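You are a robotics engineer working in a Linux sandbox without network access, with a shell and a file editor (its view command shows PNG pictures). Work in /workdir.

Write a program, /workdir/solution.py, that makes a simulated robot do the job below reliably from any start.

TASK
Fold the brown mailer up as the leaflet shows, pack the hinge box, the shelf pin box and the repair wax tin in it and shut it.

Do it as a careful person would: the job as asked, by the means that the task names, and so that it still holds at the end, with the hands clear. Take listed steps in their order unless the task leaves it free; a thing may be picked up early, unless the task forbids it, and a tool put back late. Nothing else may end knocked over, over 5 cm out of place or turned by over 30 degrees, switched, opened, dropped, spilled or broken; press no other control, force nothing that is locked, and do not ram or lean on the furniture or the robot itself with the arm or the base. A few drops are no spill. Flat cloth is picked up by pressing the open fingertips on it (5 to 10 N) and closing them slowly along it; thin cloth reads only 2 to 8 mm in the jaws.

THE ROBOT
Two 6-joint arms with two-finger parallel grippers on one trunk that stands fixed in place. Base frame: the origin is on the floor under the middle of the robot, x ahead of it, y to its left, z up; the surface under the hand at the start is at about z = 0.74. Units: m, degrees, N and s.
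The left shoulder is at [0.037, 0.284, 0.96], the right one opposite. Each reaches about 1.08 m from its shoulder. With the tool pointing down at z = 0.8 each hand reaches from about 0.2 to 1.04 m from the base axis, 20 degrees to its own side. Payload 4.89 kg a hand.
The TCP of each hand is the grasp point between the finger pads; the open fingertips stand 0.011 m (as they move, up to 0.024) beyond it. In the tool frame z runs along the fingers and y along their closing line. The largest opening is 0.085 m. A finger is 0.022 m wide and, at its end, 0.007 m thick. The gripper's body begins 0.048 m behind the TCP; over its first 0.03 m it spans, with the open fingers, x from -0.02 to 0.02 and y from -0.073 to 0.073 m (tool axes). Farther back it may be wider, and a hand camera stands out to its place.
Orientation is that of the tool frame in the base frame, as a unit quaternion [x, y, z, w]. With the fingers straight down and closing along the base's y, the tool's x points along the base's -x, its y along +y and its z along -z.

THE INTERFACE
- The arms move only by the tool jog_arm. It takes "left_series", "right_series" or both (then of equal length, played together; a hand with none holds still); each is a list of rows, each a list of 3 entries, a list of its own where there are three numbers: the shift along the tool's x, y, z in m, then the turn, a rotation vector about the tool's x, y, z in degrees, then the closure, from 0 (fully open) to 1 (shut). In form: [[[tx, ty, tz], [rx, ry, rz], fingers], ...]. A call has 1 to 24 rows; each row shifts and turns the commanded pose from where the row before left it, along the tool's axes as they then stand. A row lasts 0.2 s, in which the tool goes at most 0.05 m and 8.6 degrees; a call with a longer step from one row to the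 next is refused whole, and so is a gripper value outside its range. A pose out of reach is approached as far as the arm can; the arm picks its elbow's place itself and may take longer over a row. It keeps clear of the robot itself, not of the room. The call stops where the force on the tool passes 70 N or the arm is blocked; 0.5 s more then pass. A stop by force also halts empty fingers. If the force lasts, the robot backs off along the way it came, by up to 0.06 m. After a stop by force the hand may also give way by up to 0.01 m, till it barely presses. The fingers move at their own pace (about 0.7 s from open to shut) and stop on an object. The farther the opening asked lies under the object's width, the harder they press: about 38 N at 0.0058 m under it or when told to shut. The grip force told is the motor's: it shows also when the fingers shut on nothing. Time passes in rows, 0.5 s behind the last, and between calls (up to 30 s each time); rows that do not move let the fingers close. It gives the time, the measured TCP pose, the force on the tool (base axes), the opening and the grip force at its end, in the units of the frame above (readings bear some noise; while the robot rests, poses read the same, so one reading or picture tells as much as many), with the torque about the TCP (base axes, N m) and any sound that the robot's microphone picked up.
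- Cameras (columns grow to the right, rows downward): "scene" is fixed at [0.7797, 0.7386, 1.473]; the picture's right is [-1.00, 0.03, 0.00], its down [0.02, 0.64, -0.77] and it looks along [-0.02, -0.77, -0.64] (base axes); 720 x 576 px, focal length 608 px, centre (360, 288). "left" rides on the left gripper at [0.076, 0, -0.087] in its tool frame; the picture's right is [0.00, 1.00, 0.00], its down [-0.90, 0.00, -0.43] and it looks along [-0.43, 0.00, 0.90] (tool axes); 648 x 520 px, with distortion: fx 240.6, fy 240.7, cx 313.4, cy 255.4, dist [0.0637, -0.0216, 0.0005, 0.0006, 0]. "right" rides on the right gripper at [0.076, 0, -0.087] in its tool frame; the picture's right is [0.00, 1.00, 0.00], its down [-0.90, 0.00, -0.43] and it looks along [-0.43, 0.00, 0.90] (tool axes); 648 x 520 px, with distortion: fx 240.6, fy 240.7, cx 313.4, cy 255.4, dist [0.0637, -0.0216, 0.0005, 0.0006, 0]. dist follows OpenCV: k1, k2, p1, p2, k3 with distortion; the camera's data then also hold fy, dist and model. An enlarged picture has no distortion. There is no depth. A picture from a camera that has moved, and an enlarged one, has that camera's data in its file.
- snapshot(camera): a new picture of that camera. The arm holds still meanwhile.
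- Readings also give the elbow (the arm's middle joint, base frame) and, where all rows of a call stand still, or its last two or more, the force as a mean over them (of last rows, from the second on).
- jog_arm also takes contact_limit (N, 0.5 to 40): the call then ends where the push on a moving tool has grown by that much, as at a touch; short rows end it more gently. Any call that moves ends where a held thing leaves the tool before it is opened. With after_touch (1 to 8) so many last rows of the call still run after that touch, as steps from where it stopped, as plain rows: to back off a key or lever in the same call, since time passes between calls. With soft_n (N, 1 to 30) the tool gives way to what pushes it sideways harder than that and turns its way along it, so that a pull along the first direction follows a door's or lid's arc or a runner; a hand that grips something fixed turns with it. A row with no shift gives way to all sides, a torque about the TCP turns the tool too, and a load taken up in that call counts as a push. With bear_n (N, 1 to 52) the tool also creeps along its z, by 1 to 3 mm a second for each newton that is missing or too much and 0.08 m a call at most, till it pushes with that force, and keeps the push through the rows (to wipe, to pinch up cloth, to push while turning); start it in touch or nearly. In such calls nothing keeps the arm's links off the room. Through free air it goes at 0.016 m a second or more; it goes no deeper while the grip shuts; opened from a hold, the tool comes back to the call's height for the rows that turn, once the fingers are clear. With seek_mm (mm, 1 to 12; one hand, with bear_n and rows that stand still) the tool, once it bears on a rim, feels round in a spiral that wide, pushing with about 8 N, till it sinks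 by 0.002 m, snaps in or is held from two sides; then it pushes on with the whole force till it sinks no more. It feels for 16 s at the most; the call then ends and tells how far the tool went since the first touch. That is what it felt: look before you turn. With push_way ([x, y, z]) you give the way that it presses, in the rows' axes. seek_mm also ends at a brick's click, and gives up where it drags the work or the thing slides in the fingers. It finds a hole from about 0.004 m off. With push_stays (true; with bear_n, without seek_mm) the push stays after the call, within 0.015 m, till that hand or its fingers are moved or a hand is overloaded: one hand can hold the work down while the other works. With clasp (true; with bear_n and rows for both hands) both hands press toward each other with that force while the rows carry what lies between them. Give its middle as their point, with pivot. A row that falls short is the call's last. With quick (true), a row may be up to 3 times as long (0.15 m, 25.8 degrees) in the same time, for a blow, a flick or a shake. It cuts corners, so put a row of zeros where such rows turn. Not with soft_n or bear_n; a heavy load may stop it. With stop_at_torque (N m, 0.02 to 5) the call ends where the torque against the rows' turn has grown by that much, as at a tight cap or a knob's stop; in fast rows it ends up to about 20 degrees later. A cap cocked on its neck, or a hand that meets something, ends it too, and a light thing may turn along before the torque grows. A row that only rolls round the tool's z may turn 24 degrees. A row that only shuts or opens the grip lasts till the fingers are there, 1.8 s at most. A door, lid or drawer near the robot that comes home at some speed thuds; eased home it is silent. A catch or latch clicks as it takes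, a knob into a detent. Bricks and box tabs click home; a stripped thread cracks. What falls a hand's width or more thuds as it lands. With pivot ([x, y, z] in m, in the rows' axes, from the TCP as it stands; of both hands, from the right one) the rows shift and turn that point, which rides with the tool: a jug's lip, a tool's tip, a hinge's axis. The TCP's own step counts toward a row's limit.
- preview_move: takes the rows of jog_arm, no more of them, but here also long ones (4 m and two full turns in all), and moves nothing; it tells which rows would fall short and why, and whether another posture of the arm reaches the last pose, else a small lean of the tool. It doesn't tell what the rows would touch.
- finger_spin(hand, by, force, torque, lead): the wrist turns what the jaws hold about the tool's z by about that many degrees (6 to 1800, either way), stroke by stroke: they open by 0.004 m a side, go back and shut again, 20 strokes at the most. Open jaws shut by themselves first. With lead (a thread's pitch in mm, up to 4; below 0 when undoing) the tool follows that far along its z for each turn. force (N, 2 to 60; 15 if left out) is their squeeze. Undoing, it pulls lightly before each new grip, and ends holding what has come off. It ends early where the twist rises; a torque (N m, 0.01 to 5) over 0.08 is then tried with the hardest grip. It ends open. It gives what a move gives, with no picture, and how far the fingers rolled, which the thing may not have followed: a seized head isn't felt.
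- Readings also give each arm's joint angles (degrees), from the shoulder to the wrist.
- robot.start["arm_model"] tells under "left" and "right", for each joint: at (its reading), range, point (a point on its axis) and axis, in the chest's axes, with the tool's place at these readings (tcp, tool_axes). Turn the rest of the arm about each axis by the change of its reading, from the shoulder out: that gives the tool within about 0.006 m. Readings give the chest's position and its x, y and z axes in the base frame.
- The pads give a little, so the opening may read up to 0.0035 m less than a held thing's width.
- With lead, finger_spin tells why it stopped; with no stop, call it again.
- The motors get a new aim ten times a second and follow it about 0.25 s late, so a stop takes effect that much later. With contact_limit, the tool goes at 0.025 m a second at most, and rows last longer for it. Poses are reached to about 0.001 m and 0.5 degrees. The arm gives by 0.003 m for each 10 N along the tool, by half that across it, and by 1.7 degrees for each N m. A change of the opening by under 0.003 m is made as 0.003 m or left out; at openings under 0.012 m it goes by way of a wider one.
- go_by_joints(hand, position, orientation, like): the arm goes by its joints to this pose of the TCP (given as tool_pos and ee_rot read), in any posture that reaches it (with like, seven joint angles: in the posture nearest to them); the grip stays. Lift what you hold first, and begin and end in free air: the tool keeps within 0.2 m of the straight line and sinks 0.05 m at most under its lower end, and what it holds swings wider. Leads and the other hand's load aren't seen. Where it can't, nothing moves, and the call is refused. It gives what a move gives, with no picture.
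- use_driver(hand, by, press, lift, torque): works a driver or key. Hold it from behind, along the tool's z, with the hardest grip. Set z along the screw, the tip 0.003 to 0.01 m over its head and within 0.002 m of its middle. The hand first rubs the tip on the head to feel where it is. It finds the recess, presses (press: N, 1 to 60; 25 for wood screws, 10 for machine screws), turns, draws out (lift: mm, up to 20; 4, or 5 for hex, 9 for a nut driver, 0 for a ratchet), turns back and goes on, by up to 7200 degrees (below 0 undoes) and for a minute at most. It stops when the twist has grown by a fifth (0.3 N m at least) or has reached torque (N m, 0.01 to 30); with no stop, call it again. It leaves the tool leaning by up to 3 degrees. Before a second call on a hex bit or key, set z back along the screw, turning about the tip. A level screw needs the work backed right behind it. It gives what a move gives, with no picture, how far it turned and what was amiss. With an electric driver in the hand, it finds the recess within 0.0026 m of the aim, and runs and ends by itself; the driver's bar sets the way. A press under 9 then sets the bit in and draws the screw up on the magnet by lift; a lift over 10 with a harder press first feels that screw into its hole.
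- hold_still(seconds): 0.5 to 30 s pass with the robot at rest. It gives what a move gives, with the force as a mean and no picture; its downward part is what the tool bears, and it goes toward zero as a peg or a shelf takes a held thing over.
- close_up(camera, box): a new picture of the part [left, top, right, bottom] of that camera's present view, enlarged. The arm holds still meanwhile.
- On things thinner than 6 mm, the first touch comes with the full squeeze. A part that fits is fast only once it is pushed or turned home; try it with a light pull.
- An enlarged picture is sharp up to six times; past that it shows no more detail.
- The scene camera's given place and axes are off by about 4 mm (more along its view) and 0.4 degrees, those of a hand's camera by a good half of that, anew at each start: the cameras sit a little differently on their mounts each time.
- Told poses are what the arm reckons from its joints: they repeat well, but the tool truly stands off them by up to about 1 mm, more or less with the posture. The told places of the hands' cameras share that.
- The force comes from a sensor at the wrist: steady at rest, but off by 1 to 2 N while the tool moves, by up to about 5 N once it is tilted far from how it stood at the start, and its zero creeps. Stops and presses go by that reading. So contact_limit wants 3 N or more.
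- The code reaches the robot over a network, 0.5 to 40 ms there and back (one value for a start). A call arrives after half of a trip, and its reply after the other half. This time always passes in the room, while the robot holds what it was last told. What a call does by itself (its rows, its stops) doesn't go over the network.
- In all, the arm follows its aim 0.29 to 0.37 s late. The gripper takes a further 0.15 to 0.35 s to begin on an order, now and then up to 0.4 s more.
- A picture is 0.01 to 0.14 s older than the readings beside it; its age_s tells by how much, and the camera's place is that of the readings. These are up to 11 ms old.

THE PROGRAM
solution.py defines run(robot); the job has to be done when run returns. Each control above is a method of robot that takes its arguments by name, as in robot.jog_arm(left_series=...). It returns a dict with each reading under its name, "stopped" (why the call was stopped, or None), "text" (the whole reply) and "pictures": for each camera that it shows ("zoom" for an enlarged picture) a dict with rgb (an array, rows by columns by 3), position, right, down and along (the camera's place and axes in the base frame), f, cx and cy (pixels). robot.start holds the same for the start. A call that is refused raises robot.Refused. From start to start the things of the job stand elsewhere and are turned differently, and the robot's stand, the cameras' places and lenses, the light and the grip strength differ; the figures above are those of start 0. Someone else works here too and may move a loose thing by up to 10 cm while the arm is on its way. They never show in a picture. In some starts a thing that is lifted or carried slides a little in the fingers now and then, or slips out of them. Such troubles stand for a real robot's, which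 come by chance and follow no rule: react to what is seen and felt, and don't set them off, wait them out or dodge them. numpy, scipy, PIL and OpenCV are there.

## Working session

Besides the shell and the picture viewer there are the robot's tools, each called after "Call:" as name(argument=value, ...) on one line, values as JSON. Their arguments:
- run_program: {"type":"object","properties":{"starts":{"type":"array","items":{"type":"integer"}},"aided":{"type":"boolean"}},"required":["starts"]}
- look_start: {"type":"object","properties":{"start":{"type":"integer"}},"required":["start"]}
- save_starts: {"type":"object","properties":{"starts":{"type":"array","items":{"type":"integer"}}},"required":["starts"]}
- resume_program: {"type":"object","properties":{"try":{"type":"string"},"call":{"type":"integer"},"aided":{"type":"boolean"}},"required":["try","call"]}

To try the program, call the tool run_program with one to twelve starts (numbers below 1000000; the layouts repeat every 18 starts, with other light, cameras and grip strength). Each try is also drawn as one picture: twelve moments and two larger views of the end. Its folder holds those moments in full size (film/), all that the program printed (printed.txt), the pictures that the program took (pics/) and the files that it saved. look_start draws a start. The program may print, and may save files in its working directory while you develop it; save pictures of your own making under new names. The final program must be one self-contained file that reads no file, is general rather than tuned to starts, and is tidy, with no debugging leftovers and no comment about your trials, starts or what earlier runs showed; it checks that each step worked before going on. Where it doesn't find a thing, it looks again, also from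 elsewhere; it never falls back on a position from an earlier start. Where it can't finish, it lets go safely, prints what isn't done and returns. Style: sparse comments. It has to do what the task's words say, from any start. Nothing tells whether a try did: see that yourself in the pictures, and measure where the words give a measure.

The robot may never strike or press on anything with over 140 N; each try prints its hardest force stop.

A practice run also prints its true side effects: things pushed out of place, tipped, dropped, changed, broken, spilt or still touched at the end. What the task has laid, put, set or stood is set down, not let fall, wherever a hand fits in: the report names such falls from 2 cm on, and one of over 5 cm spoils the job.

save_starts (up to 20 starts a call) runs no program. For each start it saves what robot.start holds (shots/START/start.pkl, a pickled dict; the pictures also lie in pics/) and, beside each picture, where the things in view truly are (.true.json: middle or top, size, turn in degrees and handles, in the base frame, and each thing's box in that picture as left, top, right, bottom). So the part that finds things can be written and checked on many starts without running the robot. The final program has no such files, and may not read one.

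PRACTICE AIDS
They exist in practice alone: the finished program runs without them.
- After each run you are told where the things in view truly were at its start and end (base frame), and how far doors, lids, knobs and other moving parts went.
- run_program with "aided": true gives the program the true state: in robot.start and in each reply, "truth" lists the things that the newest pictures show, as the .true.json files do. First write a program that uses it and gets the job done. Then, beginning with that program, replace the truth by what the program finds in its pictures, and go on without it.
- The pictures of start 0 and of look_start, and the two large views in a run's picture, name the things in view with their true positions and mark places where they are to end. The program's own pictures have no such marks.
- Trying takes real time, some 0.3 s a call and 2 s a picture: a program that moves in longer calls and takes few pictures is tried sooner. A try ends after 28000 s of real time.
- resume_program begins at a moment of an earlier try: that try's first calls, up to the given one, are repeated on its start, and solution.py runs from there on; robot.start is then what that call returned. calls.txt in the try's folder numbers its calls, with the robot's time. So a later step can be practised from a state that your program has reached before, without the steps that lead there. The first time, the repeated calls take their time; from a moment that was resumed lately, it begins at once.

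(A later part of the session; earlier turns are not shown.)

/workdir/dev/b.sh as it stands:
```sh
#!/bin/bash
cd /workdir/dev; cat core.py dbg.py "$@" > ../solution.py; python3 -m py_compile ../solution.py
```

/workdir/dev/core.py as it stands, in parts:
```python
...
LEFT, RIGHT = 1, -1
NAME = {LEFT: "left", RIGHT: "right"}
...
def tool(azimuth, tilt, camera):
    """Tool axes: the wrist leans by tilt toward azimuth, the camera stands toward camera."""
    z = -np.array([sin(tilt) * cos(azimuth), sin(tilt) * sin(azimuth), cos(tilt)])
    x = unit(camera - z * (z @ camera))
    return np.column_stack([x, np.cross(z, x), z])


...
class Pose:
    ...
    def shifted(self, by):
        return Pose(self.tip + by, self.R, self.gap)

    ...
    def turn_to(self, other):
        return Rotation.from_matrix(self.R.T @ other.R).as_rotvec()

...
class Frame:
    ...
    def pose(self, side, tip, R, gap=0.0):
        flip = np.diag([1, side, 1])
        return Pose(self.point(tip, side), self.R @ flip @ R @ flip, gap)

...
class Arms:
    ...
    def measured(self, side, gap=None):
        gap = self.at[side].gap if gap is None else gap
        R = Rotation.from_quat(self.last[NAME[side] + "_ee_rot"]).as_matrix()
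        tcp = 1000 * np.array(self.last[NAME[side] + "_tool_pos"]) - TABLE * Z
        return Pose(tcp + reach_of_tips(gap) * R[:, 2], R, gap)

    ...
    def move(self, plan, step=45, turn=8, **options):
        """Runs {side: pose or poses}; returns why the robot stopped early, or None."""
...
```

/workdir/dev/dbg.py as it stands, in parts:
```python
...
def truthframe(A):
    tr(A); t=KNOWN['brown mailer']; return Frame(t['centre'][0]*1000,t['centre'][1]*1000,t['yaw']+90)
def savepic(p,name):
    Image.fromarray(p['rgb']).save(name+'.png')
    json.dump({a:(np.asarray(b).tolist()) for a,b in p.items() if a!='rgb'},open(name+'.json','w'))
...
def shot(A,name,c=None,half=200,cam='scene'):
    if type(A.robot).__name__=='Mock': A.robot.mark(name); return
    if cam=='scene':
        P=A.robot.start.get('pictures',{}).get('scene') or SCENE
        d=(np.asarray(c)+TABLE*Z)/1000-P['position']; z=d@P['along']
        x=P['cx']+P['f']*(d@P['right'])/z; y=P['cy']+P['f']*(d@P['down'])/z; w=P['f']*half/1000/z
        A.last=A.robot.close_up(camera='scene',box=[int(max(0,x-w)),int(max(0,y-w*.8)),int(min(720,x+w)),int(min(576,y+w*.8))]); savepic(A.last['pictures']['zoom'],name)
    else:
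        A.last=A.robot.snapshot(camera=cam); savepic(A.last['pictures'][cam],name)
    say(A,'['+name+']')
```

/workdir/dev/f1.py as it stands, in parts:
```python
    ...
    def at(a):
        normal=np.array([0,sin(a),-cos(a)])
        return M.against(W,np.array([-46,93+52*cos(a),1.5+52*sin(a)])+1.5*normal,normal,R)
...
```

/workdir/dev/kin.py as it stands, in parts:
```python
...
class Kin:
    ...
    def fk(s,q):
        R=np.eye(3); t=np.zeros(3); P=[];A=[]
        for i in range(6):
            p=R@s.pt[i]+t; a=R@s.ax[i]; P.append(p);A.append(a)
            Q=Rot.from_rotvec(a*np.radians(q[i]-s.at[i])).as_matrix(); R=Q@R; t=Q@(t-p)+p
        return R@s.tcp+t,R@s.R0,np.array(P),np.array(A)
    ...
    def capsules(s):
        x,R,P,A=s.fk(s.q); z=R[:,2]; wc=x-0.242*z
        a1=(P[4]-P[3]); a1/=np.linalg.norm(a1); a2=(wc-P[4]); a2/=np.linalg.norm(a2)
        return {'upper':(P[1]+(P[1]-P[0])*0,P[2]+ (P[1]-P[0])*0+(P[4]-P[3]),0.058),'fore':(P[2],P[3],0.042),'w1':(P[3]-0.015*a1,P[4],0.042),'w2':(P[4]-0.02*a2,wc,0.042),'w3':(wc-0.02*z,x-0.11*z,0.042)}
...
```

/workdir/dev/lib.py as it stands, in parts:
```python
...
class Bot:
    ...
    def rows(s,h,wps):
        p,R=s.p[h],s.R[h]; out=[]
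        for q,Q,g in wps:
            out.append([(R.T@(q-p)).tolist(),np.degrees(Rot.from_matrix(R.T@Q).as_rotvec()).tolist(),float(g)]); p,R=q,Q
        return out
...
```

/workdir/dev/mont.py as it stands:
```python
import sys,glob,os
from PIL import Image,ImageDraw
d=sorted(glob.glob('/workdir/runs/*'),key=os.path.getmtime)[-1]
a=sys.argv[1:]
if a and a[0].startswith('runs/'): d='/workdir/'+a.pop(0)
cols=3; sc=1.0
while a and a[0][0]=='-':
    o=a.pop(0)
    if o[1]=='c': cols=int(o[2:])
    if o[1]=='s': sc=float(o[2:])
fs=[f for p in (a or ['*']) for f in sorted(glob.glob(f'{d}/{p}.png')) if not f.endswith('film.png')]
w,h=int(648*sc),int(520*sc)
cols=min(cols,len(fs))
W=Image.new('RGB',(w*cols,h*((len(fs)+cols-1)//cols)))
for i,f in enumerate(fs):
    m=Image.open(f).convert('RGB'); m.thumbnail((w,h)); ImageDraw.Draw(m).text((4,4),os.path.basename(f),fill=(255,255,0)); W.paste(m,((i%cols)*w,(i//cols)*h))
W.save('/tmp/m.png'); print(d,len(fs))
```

```bash
cd /workdir/dev && python3 - <<'E'
s=open('dbg.py').read()
s=s.replace("A.last=A.robot.close_up(camera='scene',box=[int(max(0,x-w)),int(max(0,y-w*.8)),int(min(720,x+w)),int(min(576,y+w*.8))]); savepic(A.last['pictures']['zoom'],name)","r=A.robot.close_up(camera='scene',box=[int(max(0,x-w)),int(max(0,y-w*.8)),int(min(720,x+w)),int(min(576,y+w*.8))]); savepic(r['pictures']['zoom'],name)")
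s=s.replace("A.last=A.robot.snapshot(camera=cam); savepic(A.last['pictures'][cam],name)","r=A.robot.snapshot(camera=cam); savepic(r['pictures'][cam],name)\n    A.last={**A.last,**r}")
open('dbg.py','w').write(s)
E
./b.sh f1.py
```

```text
(no output)
```

Call:
run_program(starts=[0], aided=true)

```text
start 0: the program ran to its end; ended at 202 s after 83 calls; force stops 0; side effects: none; picture: runs/014_start0/film.png
truly, at the start (base frame, m): brown mailer middle [0.694, -0.069, 0.741], turned -90.0 degrees; hinge box middle [0.736, -0.416, 0.749], turned -179.0 degrees; brown mailer inside top [0.698, -0.069, 0.743], turned -90.0 degrees; shelf pin box middle [0.815, -0.347, 0.748], turned -83.0 degrees; repair wax tin middle [0.722, 0.277, 0.748], turned -57.0 degrees; brown mailer left inner wall middle [0.695, 0.131, 0.741], turned to 0.0 degrees (shut 90.0, open 0.0); brown mailer left wall top middle [0.695, 0.095, 0.741], turned to 0.0 degrees (shut 90.0, open 0.0); brown mailer left outer wall middle [0.695, 0.058, 0.741], turned to -0.0 degrees (shut 90.0, open 0.0); brown mailer left front ear middle [0.608, 0.045, 0.741], turned to -0.0 degrees (shut 90.0, open 0.0); brown mailer left back ear middle [0.781, 0.045, 0.741], turned to 0.0 degrees (shut 90.0, open 0.0); brown mailer front wall middle [0.607, -0.069, 0.741], turned to -0.0 degrees (shut 90.0, open 0.0); brown mailer right inner wall middle [0.694, -0.269, 0.741], turned to 0.0 degrees (shut 90.0, open 0.0); brown mailer left lid wing middle [0.868, 0.038, 0.741], turned to 0.0 degrees (shut 90.0, open 0.0); brown mailer right wall top middle [0.694, -0.233, 0.741], turned to 0.0 degrees (shut 90.0, open 0.0); brown mailer back wall middle [0.782, -0.069, 0.741], turned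 to -0.0 degrees (shut 90.0, open 0.0); brown mailer right outer wall middle [0.694, -0.196, 0.741], turned to -0.0 degrees (shut 90.0, open 0.0)
truly, at the end (base frame, m): brown mailer middle [0.614, -0.061, 0.741], turned -89.0 degrees; hinge box middle [0.736, -0.416, 0.749], turned -179.0 degrees; brown mailer inside top [0.618, -0.061, 0.743], turned -89.0 degrees; shelf pin box middle [0.815, -0.347, 0.748], turned -83.0 degrees; repair wax tin middle [0.722, 0.277, 0.748], turned -57.0 degrees; brown mailer left inner wall middle [0.609, 0.117, 0.807], turned to 0.0 degrees (shut 90.0, open 0.0); brown mailer left wall top middle [0.61, 0.088, 0.785], turned to 0.2 degrees (shut 90.0, open 0.0); brown mailer left outer wall middle [0.611, 0.059, 0.762], turned to 37.7 degrees (shut 90.0, open 0.0); brown mailer right inner wall middle [0.618, -0.238, 0.808], turned to 0.2 degrees (shut 90.0, open 0.0); brown mailer left lid wing middle [0.697, 0.048, 0.856], turned to 0.0 degrees (shut 90.0, open 0.0); brown mailer left front ear middle [0.525, 0.051, 0.742], turned to 0.4 degrees (shut 90.0, open 0.0); brown mailer left back ear middle [0.651, 0.032, 0.779], turned to 86.1 degrees (shut 90.0, open 0.0); brown mailer right wall top middle [0.617, -0.209, 0.785], turned to 0.3 degrees (shut 90.0, open 0.0); brown mailer right front ear middle [0.53, -0.176, 0.747], turned to 12.1 degrees (shut 90.0, open 0.0); brown mailer right outer wall middle [0.616, -0.181, 0.762], turned to 38.5 degrees (shut 90.0, open 0.0); brown mailer right lid wing middle [0.701, -0.166, 0.857], turned to 1.3 degrees (shut 90.0, open 0.0)
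truly, parts that move: brown mailer left inner wall turns from 90 (shut) to 0 (open) degrees: 0 at the start, 0 to 0 on the way, 0 at the end; brown mailer left wall top turns from 90 (shut) to 0 (open) degrees: 0 at the start, 0 to 0.2 on the way, 0.2 at the end; brown mailer left outer wall turns from 90 (shut) to 0 (open) degrees: -0 at the start, -0 to 84.2 on the way, 37.7 at the end; brown mailer left front ear turns from 90 (shut) to 0 (open) degrees: -0 at the start, -0.7 to 0.4 on the way, 0.4 at the end; brown mailer left back ear turns from 90 (shut) to 0 (open) degrees: 0 at the start, -8.4 to 151.1 on the way, 86.1 at the end; brown mailer front wall turns from 90 (shut) to 0 (open) degrees: -0 at the start, -2.3 to 1 on the way, 0.8 at the end; brown mailer right inner wall turns from 90 (shut) to 0 (open) degrees: 0 at the start, 0 to 0.2 on the way, 0.2 at the end; brown mailer left lid wing turns from 90 (shut) to 0 (open) degrees: 0 at the start, 0 to 0 on the way, 0 at the end
lF[-4  6 30] rF[ 5 -2  4]
   ! left None 29.2
[a4]: M(610,-60,0) y1 t0 B=80 Rw=2 | lF[-1 -2  0] rF[ 0 -1 -1]
   ! right None 191.1
   ! left None 71.5
   ! right None 35.5
held: M(610,-60,0) y1 t0 B=80 Rw=2 | lF[-1 -2  0] rF[1 0 0]
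135: M(610,-60,0) y1 t0 B=78 | lF[-2 -1  0] rF[ 1 -1 -1]
[b1]: M(610,-60,0) y1 t0 B=78 | lF[-1 -1  1] rF[ 1 -1 -1]
   ! right None 15.3
[b2]: M(610,-60,0) y1 t0  | lF[ 0 -1  0] rF[ 0 -1 -1]
held: M(610,-60,0) y1 t0 B=78 | lF[-6  3 25] rF[ 1 -1 -1]
ear 60: M(611,-60,0) y1 t0 B=78 | lF[-6  3 25] rF[ 1 -1 -1]
ear 120: M(611,-60,0) y1 t0 B=78 | lF[-6  3 25] rF[ 1 -1  0]
ear 160: M(611,-60,0) y1 t0 B=78 | lF[-5  3 25] rF[ 1 -1  0]
[c00]: M(611,-61,0) y1 t0 B=78 | lF[-5  3 25] rF[ 0 -1 -1]
ear 60: M(612,-60,0) y1 t0 B=92 Rbe=60 | lF[-4  3 24] rF[ 2 -2 -1]
ear 120: M(612,-60,0) y1 t0 B=88 Rbe=115 | lF[-3  3 25] rF[ 1 -3 -1]
ear 160: M(612,-60,0) y1 t0 B=77 Rbe=148 | lF[-3  2 24] rF[ 0 -2  0]
[c02]: M(612,-60,0) y1 t0 B=76 Rbe=84 | lF[-3  3 25] rF[ 0 -1  0]
held: M(612,-60,0) y1 t0 B=76 Rbe=84 | lF[ 0  0 -1] rF[-6 -3 26]
ear 60: M(612,-60,0) y1 t0 B=76 Rbe=84 | lF[ 0 -1  1] rF[-5 -2 24]
ear 120: M(612,-60,0) y1 t0 B=76 Rbe=84 | lF[0 2 2] rF[-5 -2 24]
ear 160: M(612,-61,0) y1 t0 B=76 Rbe=84 | lF[3 1 2] rF[-5 -3 24]
[c20]: M(612,-60,0) y1 t0 B=76 Rbe=84 | lF[ 1 -1  0] rF[-3 -4 25]
ear 60: M(612,-60,0) y2 t0 B=77 Lbe=56 Rbe=84 | lF[2 3 3] rF[-3 -3 25]
ear 120: M(612,-60,0) y2 t0 B=76 Lbe=112 Rbe=84 | lF[-1  2  2] rF[-4 -3 25]
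ear 160: M(612,-61,0) y1 t0 B=74 Lbe=151 Rbe=84 | lF[-3  4  5] rF[-3 -3 25]
   ! left None 12.3
[c22]: M(613,-61,0) y1 t0 B=74 Lbe=86 Rbe=84 | lF[ 0  0 -1] rF[-3 -4 24]
wall 30: M(613,-61,0) y1 t0 B=74 Lbe=86 Lo=33 Rbe=84 | lF[-1  0 -1] rF[-2 -3 25]
wall 60: M(613,-61,0) y1 t0 B=74 Lbe=86 Lo=60 Rbe=84 | lF[-1  0 -2] rF[-3 -3 25]
wall 85: M(613,-61,0) y1 t0 B=74 Lbe=88 Lo=84 Rbe=84 | lF[-1  1  0] rF[-3 -3 25]
[d2]: M(613,-61,0) y1 t0 B=74 Lbe=86 Lo=38 Rbe=84 | lF[-1 -2  0] rF[-3 -3 25]
held: M(613,-61,0) y1 t0 B=74 Lbe=86 Lo=38 Rbe=84 | lF[-5  3 24] rF[ 0  0 -1]
   ! right None 12.1
wall 30: M(613,-61,0) y1 t0 B=74 Lbe=86 Lo=38 Rbe=84 Rfe=21 Ro=23 | lF[-2  3 24] rF[-2 -2 -3]
wall 60: M(613,-61,0) y1 t0 B=74 Lbe=86 Lo=38 Rbe=84 Rfe=12 Ro=61 | lF[-2  2 24] rF[-1 -2 -2]
wall 85: M(614,-61,0) y1 t0 B=74 Lbe=86 Lo=38 Rbe=88 Rfe=12 Ro=85 | lF[-2  2 24] rF[ 0 -3 -1]
[d0]: M(614,-61,0) y1 t0 B=74 Lbe=86 Lo=38 Rbe=84 Ro=38 | lF[-2  4 25] rF[ 0  0 -1]
[e]: M(614,-61,0) y1 t0 Lbe=86 Lo=38 Rfe=12 Ro=38 | lF[ 0 -1 -1] rF[-1  0  0]
```

```bash
cd /workdir; cat $(ls -d runs/* | tail -1)/printed.txt; python3 dev/mont.py -c4 -s0.7 'a?' 'b?' 'c??' 'd?' e
```

```text
down: M(694,-69,1) y0 t0  | lF[-1  0  7] rF[-1  0  8]
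slid: M(618,-69,1) y0 t0  | lF[ 1  0 -2] rF[0 0 0]
[a0]: M(618,-69,1) y0 t0  | lF[ 1  0 -2] rF[0 0 0]
seesaw: M(617,-69,7) y0 t12 F=-2 | lF[-1  0  0] rF[ 0 -1  0]
[a1]: M(614,-66,6) y1 t11 F=-2 | lF[-2  0  0] rF[ 1 -1  0]
held: M(614,-64,0) y3 t0 B=5 F=-2 lid=4 | lF[ 0  0 30] rF[ 1 -2 -1]
60: M(614,-64,0) y4 t0 B=56 F=-2 T=2 lid=11 | lF[-1  0 31] rF[ 1 -3 -2]
[a2]: M(612,-63,3) y2 t1 B=116 F=-2 Lo=2 T=-4 lid=7 | lF[-7  7 32] rF[  2 -17   1]
slid: M(611,-60,0) y1 t0 B=117 | lF[-7  7 30] rF[2 1 2]
135: M(611,-60,0) y1 t0 B=128 | lF[-7  7 30] rF[3 0 2]
141: M(611,-60,0) y1 t0 B=134 | lF[-7  7 30] rF[3 0 2]
147: M(611,-60,0) y1 t0 B=138 Lbe=-7 Rbe=-7 | lF[-7  7 30] rF[6 0 5]
[a3]: M(611,-60,0) y1 t0 B=138 Lbe=-7 Rbe=-7 | lF[-7  7 30] rF[6 0 5]
waited: M(611,-60,0) y1 t0 B=139 Lbe=-8 Rbe=-8 | lF[-4  6 30] rF[ 5 -2  4]
   ! left None 29.2
[a4]: M(610,-60,0) y1 t0 B=80 Rw=2 | lF[-1 -2  0] rF[ 0 -1 -1]
   ! right None 191.1
   ! left None 71.5
   ! right None 35.5
held: M(610,-60,0) y1 t0 B=80 Rw=2 | lF[-1 -2  0] rF[1 0 0]
135: M(610,-60,0) y1 t0 B=78 | lF[-2 -1  0] rF[ 1 -1 -1]
[b1]: M(610,-60,0) y1 t0 B=78 | lF[-1 -1  1] rF[ 1 -1 -1]
   ! right None 15.3
[b2]: M(610,-60,0) y1 t0  | lF[ 0 -1  0] rF[ 0 -1 -1]
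held: M(610,-60,0) y1 t0 B=78 | lF[-6  3 25] rF[ 1 -1 -1]
ear 60: M(611,-60,0) y1 t0 B=78 | lF[-6  3 25] rF[ 1 -1 -1]
ear 120: M(611,-60,0) y1 t0 B=78 | lF[-6  3 25] rF[ 1 -1  0]
ear 160: M(611,-60,0) y1 t0 B=78 | lF[-5  3 25] rF[ 1 -1  0]
[c00]: M(611,-61,0) y1 t0 B=78 | lF[-5  3 25] rF[ 0 -1 -1]
ear 60: M(612,-60,0) y1 t0 B=92 Rbe=60 | lF[-4  3 24] rF[ 2 -2 -1]
ear 120: M(612,-60,0) y1 t0 B=88 Rbe=115 | lF[-3  3 25] rF[ 1 -3 -1]
ear 160: M(612,-60,0) y1 t0 B=77 Rbe=148 | lF[-3  2 24] rF[ 0 -2  0]
[c02]: M(612,-60,0) y1 t0 B=76 Rbe=84 | lF[-3  3 25] rF[ 0 -1  0]
held: M(612,-60,0) y1 t0 B=76 Rbe=84 | lF[ 0  0 -1] rF[-6 -3 26]
ear 60: M(612,-60,0) y1 t0 B=76 Rbe=84 | lF[ 0 -1  1] rF[-5 -2 24]
ear 120: M(612,-60,0) y1 t0 B=76 Rbe=84 | lF[0 2 2] rF[-5 -2 24]
ear 160: M(612,-61,0) y1 t0 B=76 Rbe=84 | lF[3 1 2] rF[-5 -3 24]
[c20]: M(612,-60,0) y1 t0 B=76 Rbe=84 | lF[ 1 -1  0] rF[-3 -4 25]
ear 60: M(612,-60,0) y2 t0 B=77 Lbe=56 Rbe=84 | lF[2 3 3] rF[-3 -3 25]
ear 120: M(612,-60,0) y2 t0 B=76 Lbe=112 Rbe=84 | lF[-1  2  2] rF[-4 -3 25]
ear 160: M(612,-61,0) y1 t0 B=74 Lbe=151 Rbe=84 | lF[-3  4  5] rF[-3 -3 25]
   ! left None 12.3
[c22]: M(613,-61,0) y1 t0 B=74 Lbe=86 Rbe=84 | lF[ 0  0 -1] rF[-3 -4 24]
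wall 30: M(613,-61,0) y1 t0 B=74 Lbe=86 Lo=33 Rbe=84 | lF[-1  0 -1] rF[-2 -3 25]
wall 60: M(613,-61,0) y1 t0 B=74 Lbe=86 Lo=60 Rbe=84 | lF[-1  0 -2] rF[-3 -3 25]
wall 85: M(613,-61,0) y1 t0 B=74 Lbe=88 Lo=84 Rbe=84 | lF[-1  1  0] rF[-3 -3 25]
[d2]: M(613,-61,0) y1 t0 B=74 Lbe=86 Lo=38 Rbe=84 | lF[-1 -2  0] rF[-3 -3 25]
held: M(613,-61,0) y1 t0 B=74 Lbe=86 Lo=38 Rbe=84 | lF[-5  3 24] rF[ 0  0 -1]
   ! right None 12.1
wall 30: M(613,-61,0) y1 t0 B=74 Lbe=86 Lo=38 Rbe=84 Rfe=21 Ro=23 | lF[-2  3 24] rF[-2 -2 -3]
wall 60: M(613,-61,0) y1 t0 B=74 Lbe=86 Lo=38 Rbe=84 Rfe=12 Ro=61 | lF[-2  2 24] rF[-1 -2 -2]
wall 85: M(614,-61,0) y1 t0 B=74 Lbe=86 Lo=38 Rbe=88 Rfe=12 Ro=85 | lF[-2  2 24] rF[ 0 -3 -1]
[d0]: M(614,-61,0) y1 t0 B=74 Lbe=86 Lo=38 Rbe=84 Ro=38 | lF[-2  4 25] rF[ 0  0 -1]
[e]: M(614,-61,0) y1 t0 Lbe=86 Lo=38 Rfe=12 Ro=38 | lF[ 0 -1 -1] rF[-1  0  0]
/workdir/runs/014_start0 14
```

View /tmp/m.png

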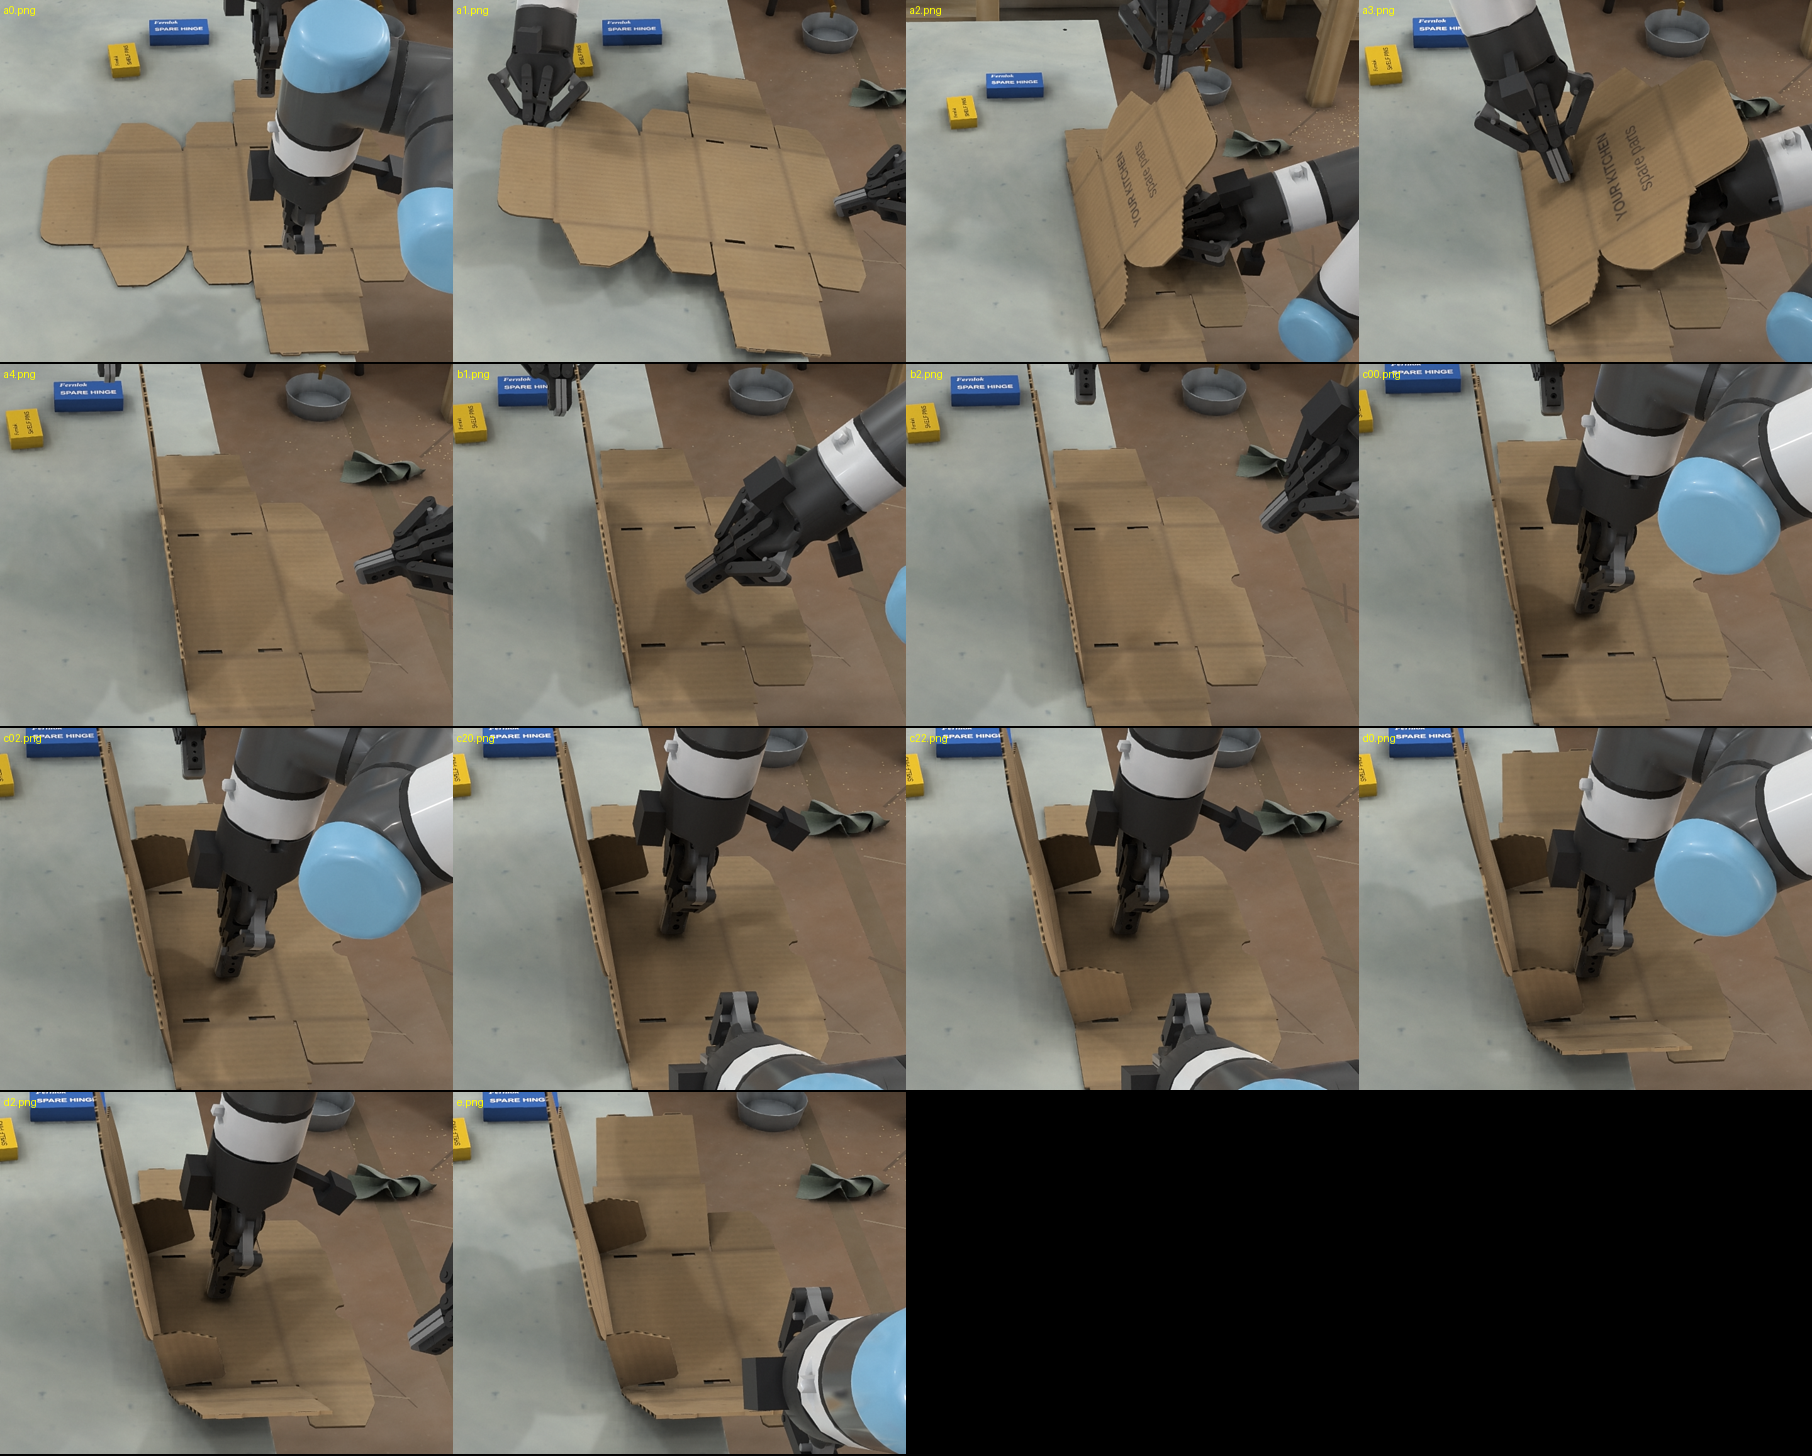

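```bash
cd /workdir; cut -c1-260 runs/014_start0/calls.txt | sed -n 18,34p
```

```text
18 33.9 s jog_arm
19 33.9 s close_up
20 54.7 s hold_still
21 56.3 s jog_arm
22 61.6 s jog_arm
23 63.2 s jog_arm
24 63.2 s close_up
25 65.0 s jog_arm
26 66.8 s jog_arm
27 71.5 s jog_arm
28 72.8 s jog_arm
29 72.8 s close_up
30 93.6 s hold_still
31 96.8 s jog_arm
32 99.8 s jog_arm
33 99.8 s close_up
34 102.4 s jog_arm
```

```bash
cd /workdir/dev && cat > x1.py <<'E'
def prev(A,side,poses):
    a=A.at[side]; rows=[]
    for b in poses:
        rows.append([(a.R.T@(b.tcp-a.tcp)/1000).tolist(),np.degrees(a.turn_to(b)).tolist(),1.0]); a=b
    try: return A.robot.preview_move(**{NAME[side]+'_series':rows})['text'][:330]
    except Exception as e: return 'REF '+str(e)[:200]
def run(robot):
    A=Arms(robot); M=truthframe(A); H=LEFT; Rh=tool(180,68,-Z)
    A.move({H:[A.measured(H).shifted(15*Z),M.pose(H,(-150,40,60),Rh)]}); print(A.last['text'][:1200]); print(A.last['left_joint angles'])
    for t in (70,60,50,40):
        for p in ((-150,40,40),(-150,40,-25),(-120,40,-25)):
            print(t,p,prev(A,H,[M.pose(H,p,tool(180,t,-Z))]))
E
./b.sh x1.py
```

```text
(no output)
```

Call:
resume_program(try="runs/014_start0", call=22, aided=true)

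```text
start 0: the program ran to its end; ended at 63 s after 13 calls; force stops 0; side effects: none; picture: runs/015_start0/film.png
truly, at the start (base frame, m): brown mailer middle [0.694, -0.069, 0.741], turned -90.0 degrees; hinge box middle [0.736, -0.416, 0.749], turned -179.0 degrees; brown mailer inside top [0.698, -0.069, 0.743], turned -90.0 degrees; shelf pin box middle [0.815, -0.347, 0.748], turned -83.0 degrees; repair wax tin middle [0.722, 0.277, 0.748], turned -57.0 degrees; brown mailer left inner wall middle [0.695, 0.131, 0.741], turned to 0.0 degrees (shut 90.0, open 0.0); brown mailer left wall top middle [0.695, 0.095, 0.741], turned to 0.0 degrees (shut 90.0, open 0.0); brown mailer left outer wall middle [0.695, 0.058, 0.741], turned to -0.0 degrees (shut 90.0, open 0.0); brown mailer left front ear middle [0.608, 0.045, 0.741], turned to -0.0 degrees (shut 90.0, open 0.0); brown mailer left back ear middle [0.781, 0.045, 0.741], turned to 0.0 degrees (shut 90.0, open 0.0); brown mailer front wall middle [0.607, -0.069, 0.741], turned to -0.0 degrees (shut 90.0, open 0.0); brown mailer right inner wall middle [0.694, -0.269, 0.741], turned to 0.0 degrees (shut 90.0, open 0.0); brown mailer left lid wing middle [0.868, 0.038, 0.741], turned to 0.0 degrees (shut 90.0, open 0.0); brown mailer right wall top middle [0.694, -0.233, 0.741], turned to 0.0 degrees (shut 90.0, open 0.0); brown mailer back wall middle [0.782, -0.069, 0.741], turned to -0.0 degrees (shut 90.0, open 0.0); brown mailer right outer wall middle [0.694, -0.196, 0.741], turned to -0.0 degrees (shut 90.0, open 0.0)
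truly, at the end (base frame, m): brown mailer middle [0.611, -0.061, 0.741], turned -89.0 degrees; hinge box middle [0.736, -0.416, 0.749], turned -179.0 degrees; brown mailer inside top [0.615, -0.061, 0.743], turned -89.0 degrees; shelf pin box middle [0.815, -0.347, 0.748], turned -83.0 degrees; repair wax tin middle [0.722, 0.277, 0.748], turned -57.0 degrees; brown mailer front wall middle [0.524, -0.062, 0.741], turned to -1.1 degrees (shut 90.0, open 0.0); brown mailer left front ear middle [0.524, 0.052, 0.741], turned to -0.0 degrees (shut 90.0, open 0.0); brown mailer right lid wing middle [0.685, -0.167, 0.859], turned to 1.5 degrees (shut 90.0, open 0.0); brown mailer right back ear middle [0.672, -0.174, 0.773], turned to -1.0 degrees (shut 90.0, open 0.0); brown mailer right front ear middle [0.526, -0.176, 0.741], turned to -0.0 degrees (shut 90.0, open 0.0); brown mailer right inner wall middle [0.614, -0.261, 0.742], turned to 0.2 degrees (shut 90.0, open 0.0); brown mailer left outer wall middle [0.609, 0.066, 0.742], turned to 0.0 degrees (shut 90.0, open 0.0); brown mailer right wall top middle [0.613, -0.225, 0.742], turned to 0.2 degrees (shut 90.0, open 0.0); brown mailer left wall top middle [0.609, 0.103, 0.742], turned to 0.1 degrees (shut 90.0, open 0.0); brown mailer right outer wall middle [0.613, -0.188, 0.742], turned to 0.0 degrees (shut 90.0, open 0.0); brown mailer back wall middle [0.671, -0.06, 0.775], turned to 80.5 degrees (shut 90.0, open 0.0)
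truly, parts that move: brown mailer left inner wall turns from 90 (shut) to 0 (open) degrees: 0 at the start, 0 to 0 on the way, 0 at the end; brown mailer left wall top turns from 90 (shut) to 0 (open) degrees: 0 at the start, 0 to 0.1 on the way, 0.1 at the end; brown mailer left outer wall turns from 90 (shut) to 0 (open) degrees: -0 at the start, -0 to 1.5 on the way, 0 at the end; brown mailer left front ear turns from 90 (shut) to 0 (open) degrees: -0 at the start, -0 to -0 on the way, -0 at the end; brown mailer left back ear turns from 90 (shut) to 0 (open) degrees: 0 at the start, -8.4 to 0 on the way, -1.1 at the end; brown mailer front wall turns from 90 (shut) to 0 (open) degrees: -0 at the start, -2.3 to -0 on the way, -1.1 at the end; brown mailer right inner wall turns from 90 (shut) to 0 (open) degrees: 0 at the start, 0 to 0.2 on the way, 0.2 at the end; brown mailer left lid wing turns from 90 (shut) to 0 (open) degrees: 0 at the start, 0 to 0 on the way, 0 at the end
s allow a turn about the tool's z of: [200.0, -140.0]
chest position: [-0.0002, -0.0, 0.9599]
chest axes: [[1.0, 0.0, 0.0], [0.0, 1.0, 0.0], [0.0, 0.0, 1.0]]
[51.3, 56.3, 0.0, 115.1, 226.3, 136.1, 26.8]
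70 (-150, 40, 40) left hand would fall short: row 1 (row 1: the arm would meet the robot's body; short by 0.034 m and 4.0 degrees; no clear posture reaches the last pose from here; it does with the tool turned by [0.0, 15.0, 0.0] degrees about the base axes)
70 (-150, 40, -25) left hand would fall short: row 1 (row 1: the arm would meet the robot's body; short by 0.078 m and 4.0 degrees; no clear posture reaches the last pose from here; it does with the tool turned by [-10.0, 0.0, -28.0] degrees about the base axes)
70 (-120, 40, -25) left hand would fall short: row 1 (row 1: the arm would meet the robot's body; short by 0.071 m and 4.0 degrees; another posture of the arm reaches the last pose)
60 (-150, 40, 40) left hand would fall short: row 1 (row 1: the arm would meet the robot's body; short by 0.032 m and 7.0 degrees; no clear posture reaches the last pose from here; it does with the tool turned by [-5.0, 11.0, -9.0] degrees about the base axes)
60 (-150, 40, -25) left hand would fall short: row 1 (row 1: the arm would meet the robot's body; short by 0.074 m and 6.0 degrees; no clear posture reaches the last pose from here; it does with the tool turned by [0.0, 15.0, 0.0] degrees about the base axes)
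60 (-120, 40, -25) left hand would fall short: row 1 (row 1: the arm would meet the robot's body; short by 0.067 m and 6.0 degrees; another posture of the arm reaches the last pose)
50 (-150, 40, 40) left hand would fall short: row 1 (row 1: the arm would meet the robot's body; short by 0.03 m and 16.0 degrees; another posture of the arm reaches the last pose)
50 (-150, 40, -25) left hand would fall short: row 1 (row 1: the arm would meet the robot's body; short by 0.07 m and 16.0 degrees; no clear posture reaches the last pose from here; it does with the tool turned by [-7.0, 11.0, -8.0] degrees about the base axes)
50 (-120, 40, -25) every row is in reach
40 (-150, 40, 40) left hand would fall short: row 1 (row 1: the arm would meet the robot's body; short by 0.027 m and 27.0 degrees; another posture of the arm reaches the last pose)
40 (-150, 40, -25) left hand would fall short: row 1 (row 1: the arm would meet the robot's body; short by 0.066 m and 27.0 degrees; another posture of the arm reaches the last pose)
40 (-120, 40, -25) every row is in reach
```

```bash
cd /workdir/dev && head -c 1500 ../runs/015_start0/printed.txt; python3 - <<'E'
from kin import *
np.set_printoptions(precision=3,suppress=True)
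k=Kin('left'); k.q=np.array([51.3,56.3,115.1,226.3,136.1,26.8])
print(k.fk(k.q)[0]); 
for n,c in k.capsules().items(): print(n,c)
E
```

```text
   ! left None 36.9
t: 63.2
left_tool_pos: [0.4712, -0.0288, 0.794]
left_ee_rot: [-0.003, 0.836, 0.002, 0.548]
left_contact_force: [-1.5, -1.4, 0.2]
left_moment: [0.09, -0.05, 0.14]
left_width: 0.0
left_grip_force: 27.9
left_joint angles: [51.3, 56.3, 0.0, 115.1, 226.3, 136.1, 26.8]
left_elbow: [0.2759, 0.14, 1.1958]
left hand out of reach, approached as far as the arm can: row 5 (row 5: the arm would meet the robot's body; short by 0.031 m and 0.0 degrees)
right_tool_pos: [0.719, -0.2876, 0.8757]
right_ee_rot: [0.641, 0.641, 0.298, -0.299]
right_contact_force: [0.4, -0.9, -0.7]
right_moment: [0.19, 0.02, 0.04]
right_width: 0.0
right_grip_force: 30.2
right_joint angles: [-16.3, 35.3, 0.0, 93.0, 109.8, 42.8, 65.5]
right_elbow: [0.2981, -0.4821, 1.307]
left joints allow a turn about the tool's z of: [200.0, -140.0]
chest position: [-0.0002, -0.0, 0.9599]
chest axes: [[1.0, 0.0, 0.0], [0.0, 1.0, 0.0], [0.0, 0.0, 1.0]]
[51.3, 56.3, 0.0, 115.1, 226.3, 136.1, 26.8]
70 (-150, 40, 40) left hand would fall short: row 1 (row 1: the arm would meet the robot's body; short by 0.034 m and 4.0 degrees; no clear posture reaches the last pose from here; it does with the tool turned by [0.0, 15.0, 0.0] degrees about the base axes)
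70 (-150, 40, -25) left hand would fall short: row 1 (row 1: the arm would meet the robot's body; short by 0.078 m and 4.0 degrees; no clear posture reaches the last pose from here; it does with the tool turned by [-10.0, 0.0, -28.0] degrees about the base axes)
70 ([ 0.471 -0.029  0.793]
upper (array([-0.048,  0.334,  0.96 ]), array([0.177, 0.06 , 1.196]), 0.058)
fore (array([0.276, 0.14 , 1.196]), array([0.312, 0.094, 0.808]), 0.042)
w1 (array([0.324, 0.103, 0.808]), array([0.213, 0.015, 0.808]), 0.042)
w2 (array([0.206, 0.024, 0.792]), array([ 0.249, -0.03 ,  0.89 ]), 0.042)
w3 (array([ 0.231, -0.031,  0.898]), array([ 0.37 , -0.029,  0.837]), 0.042)
```

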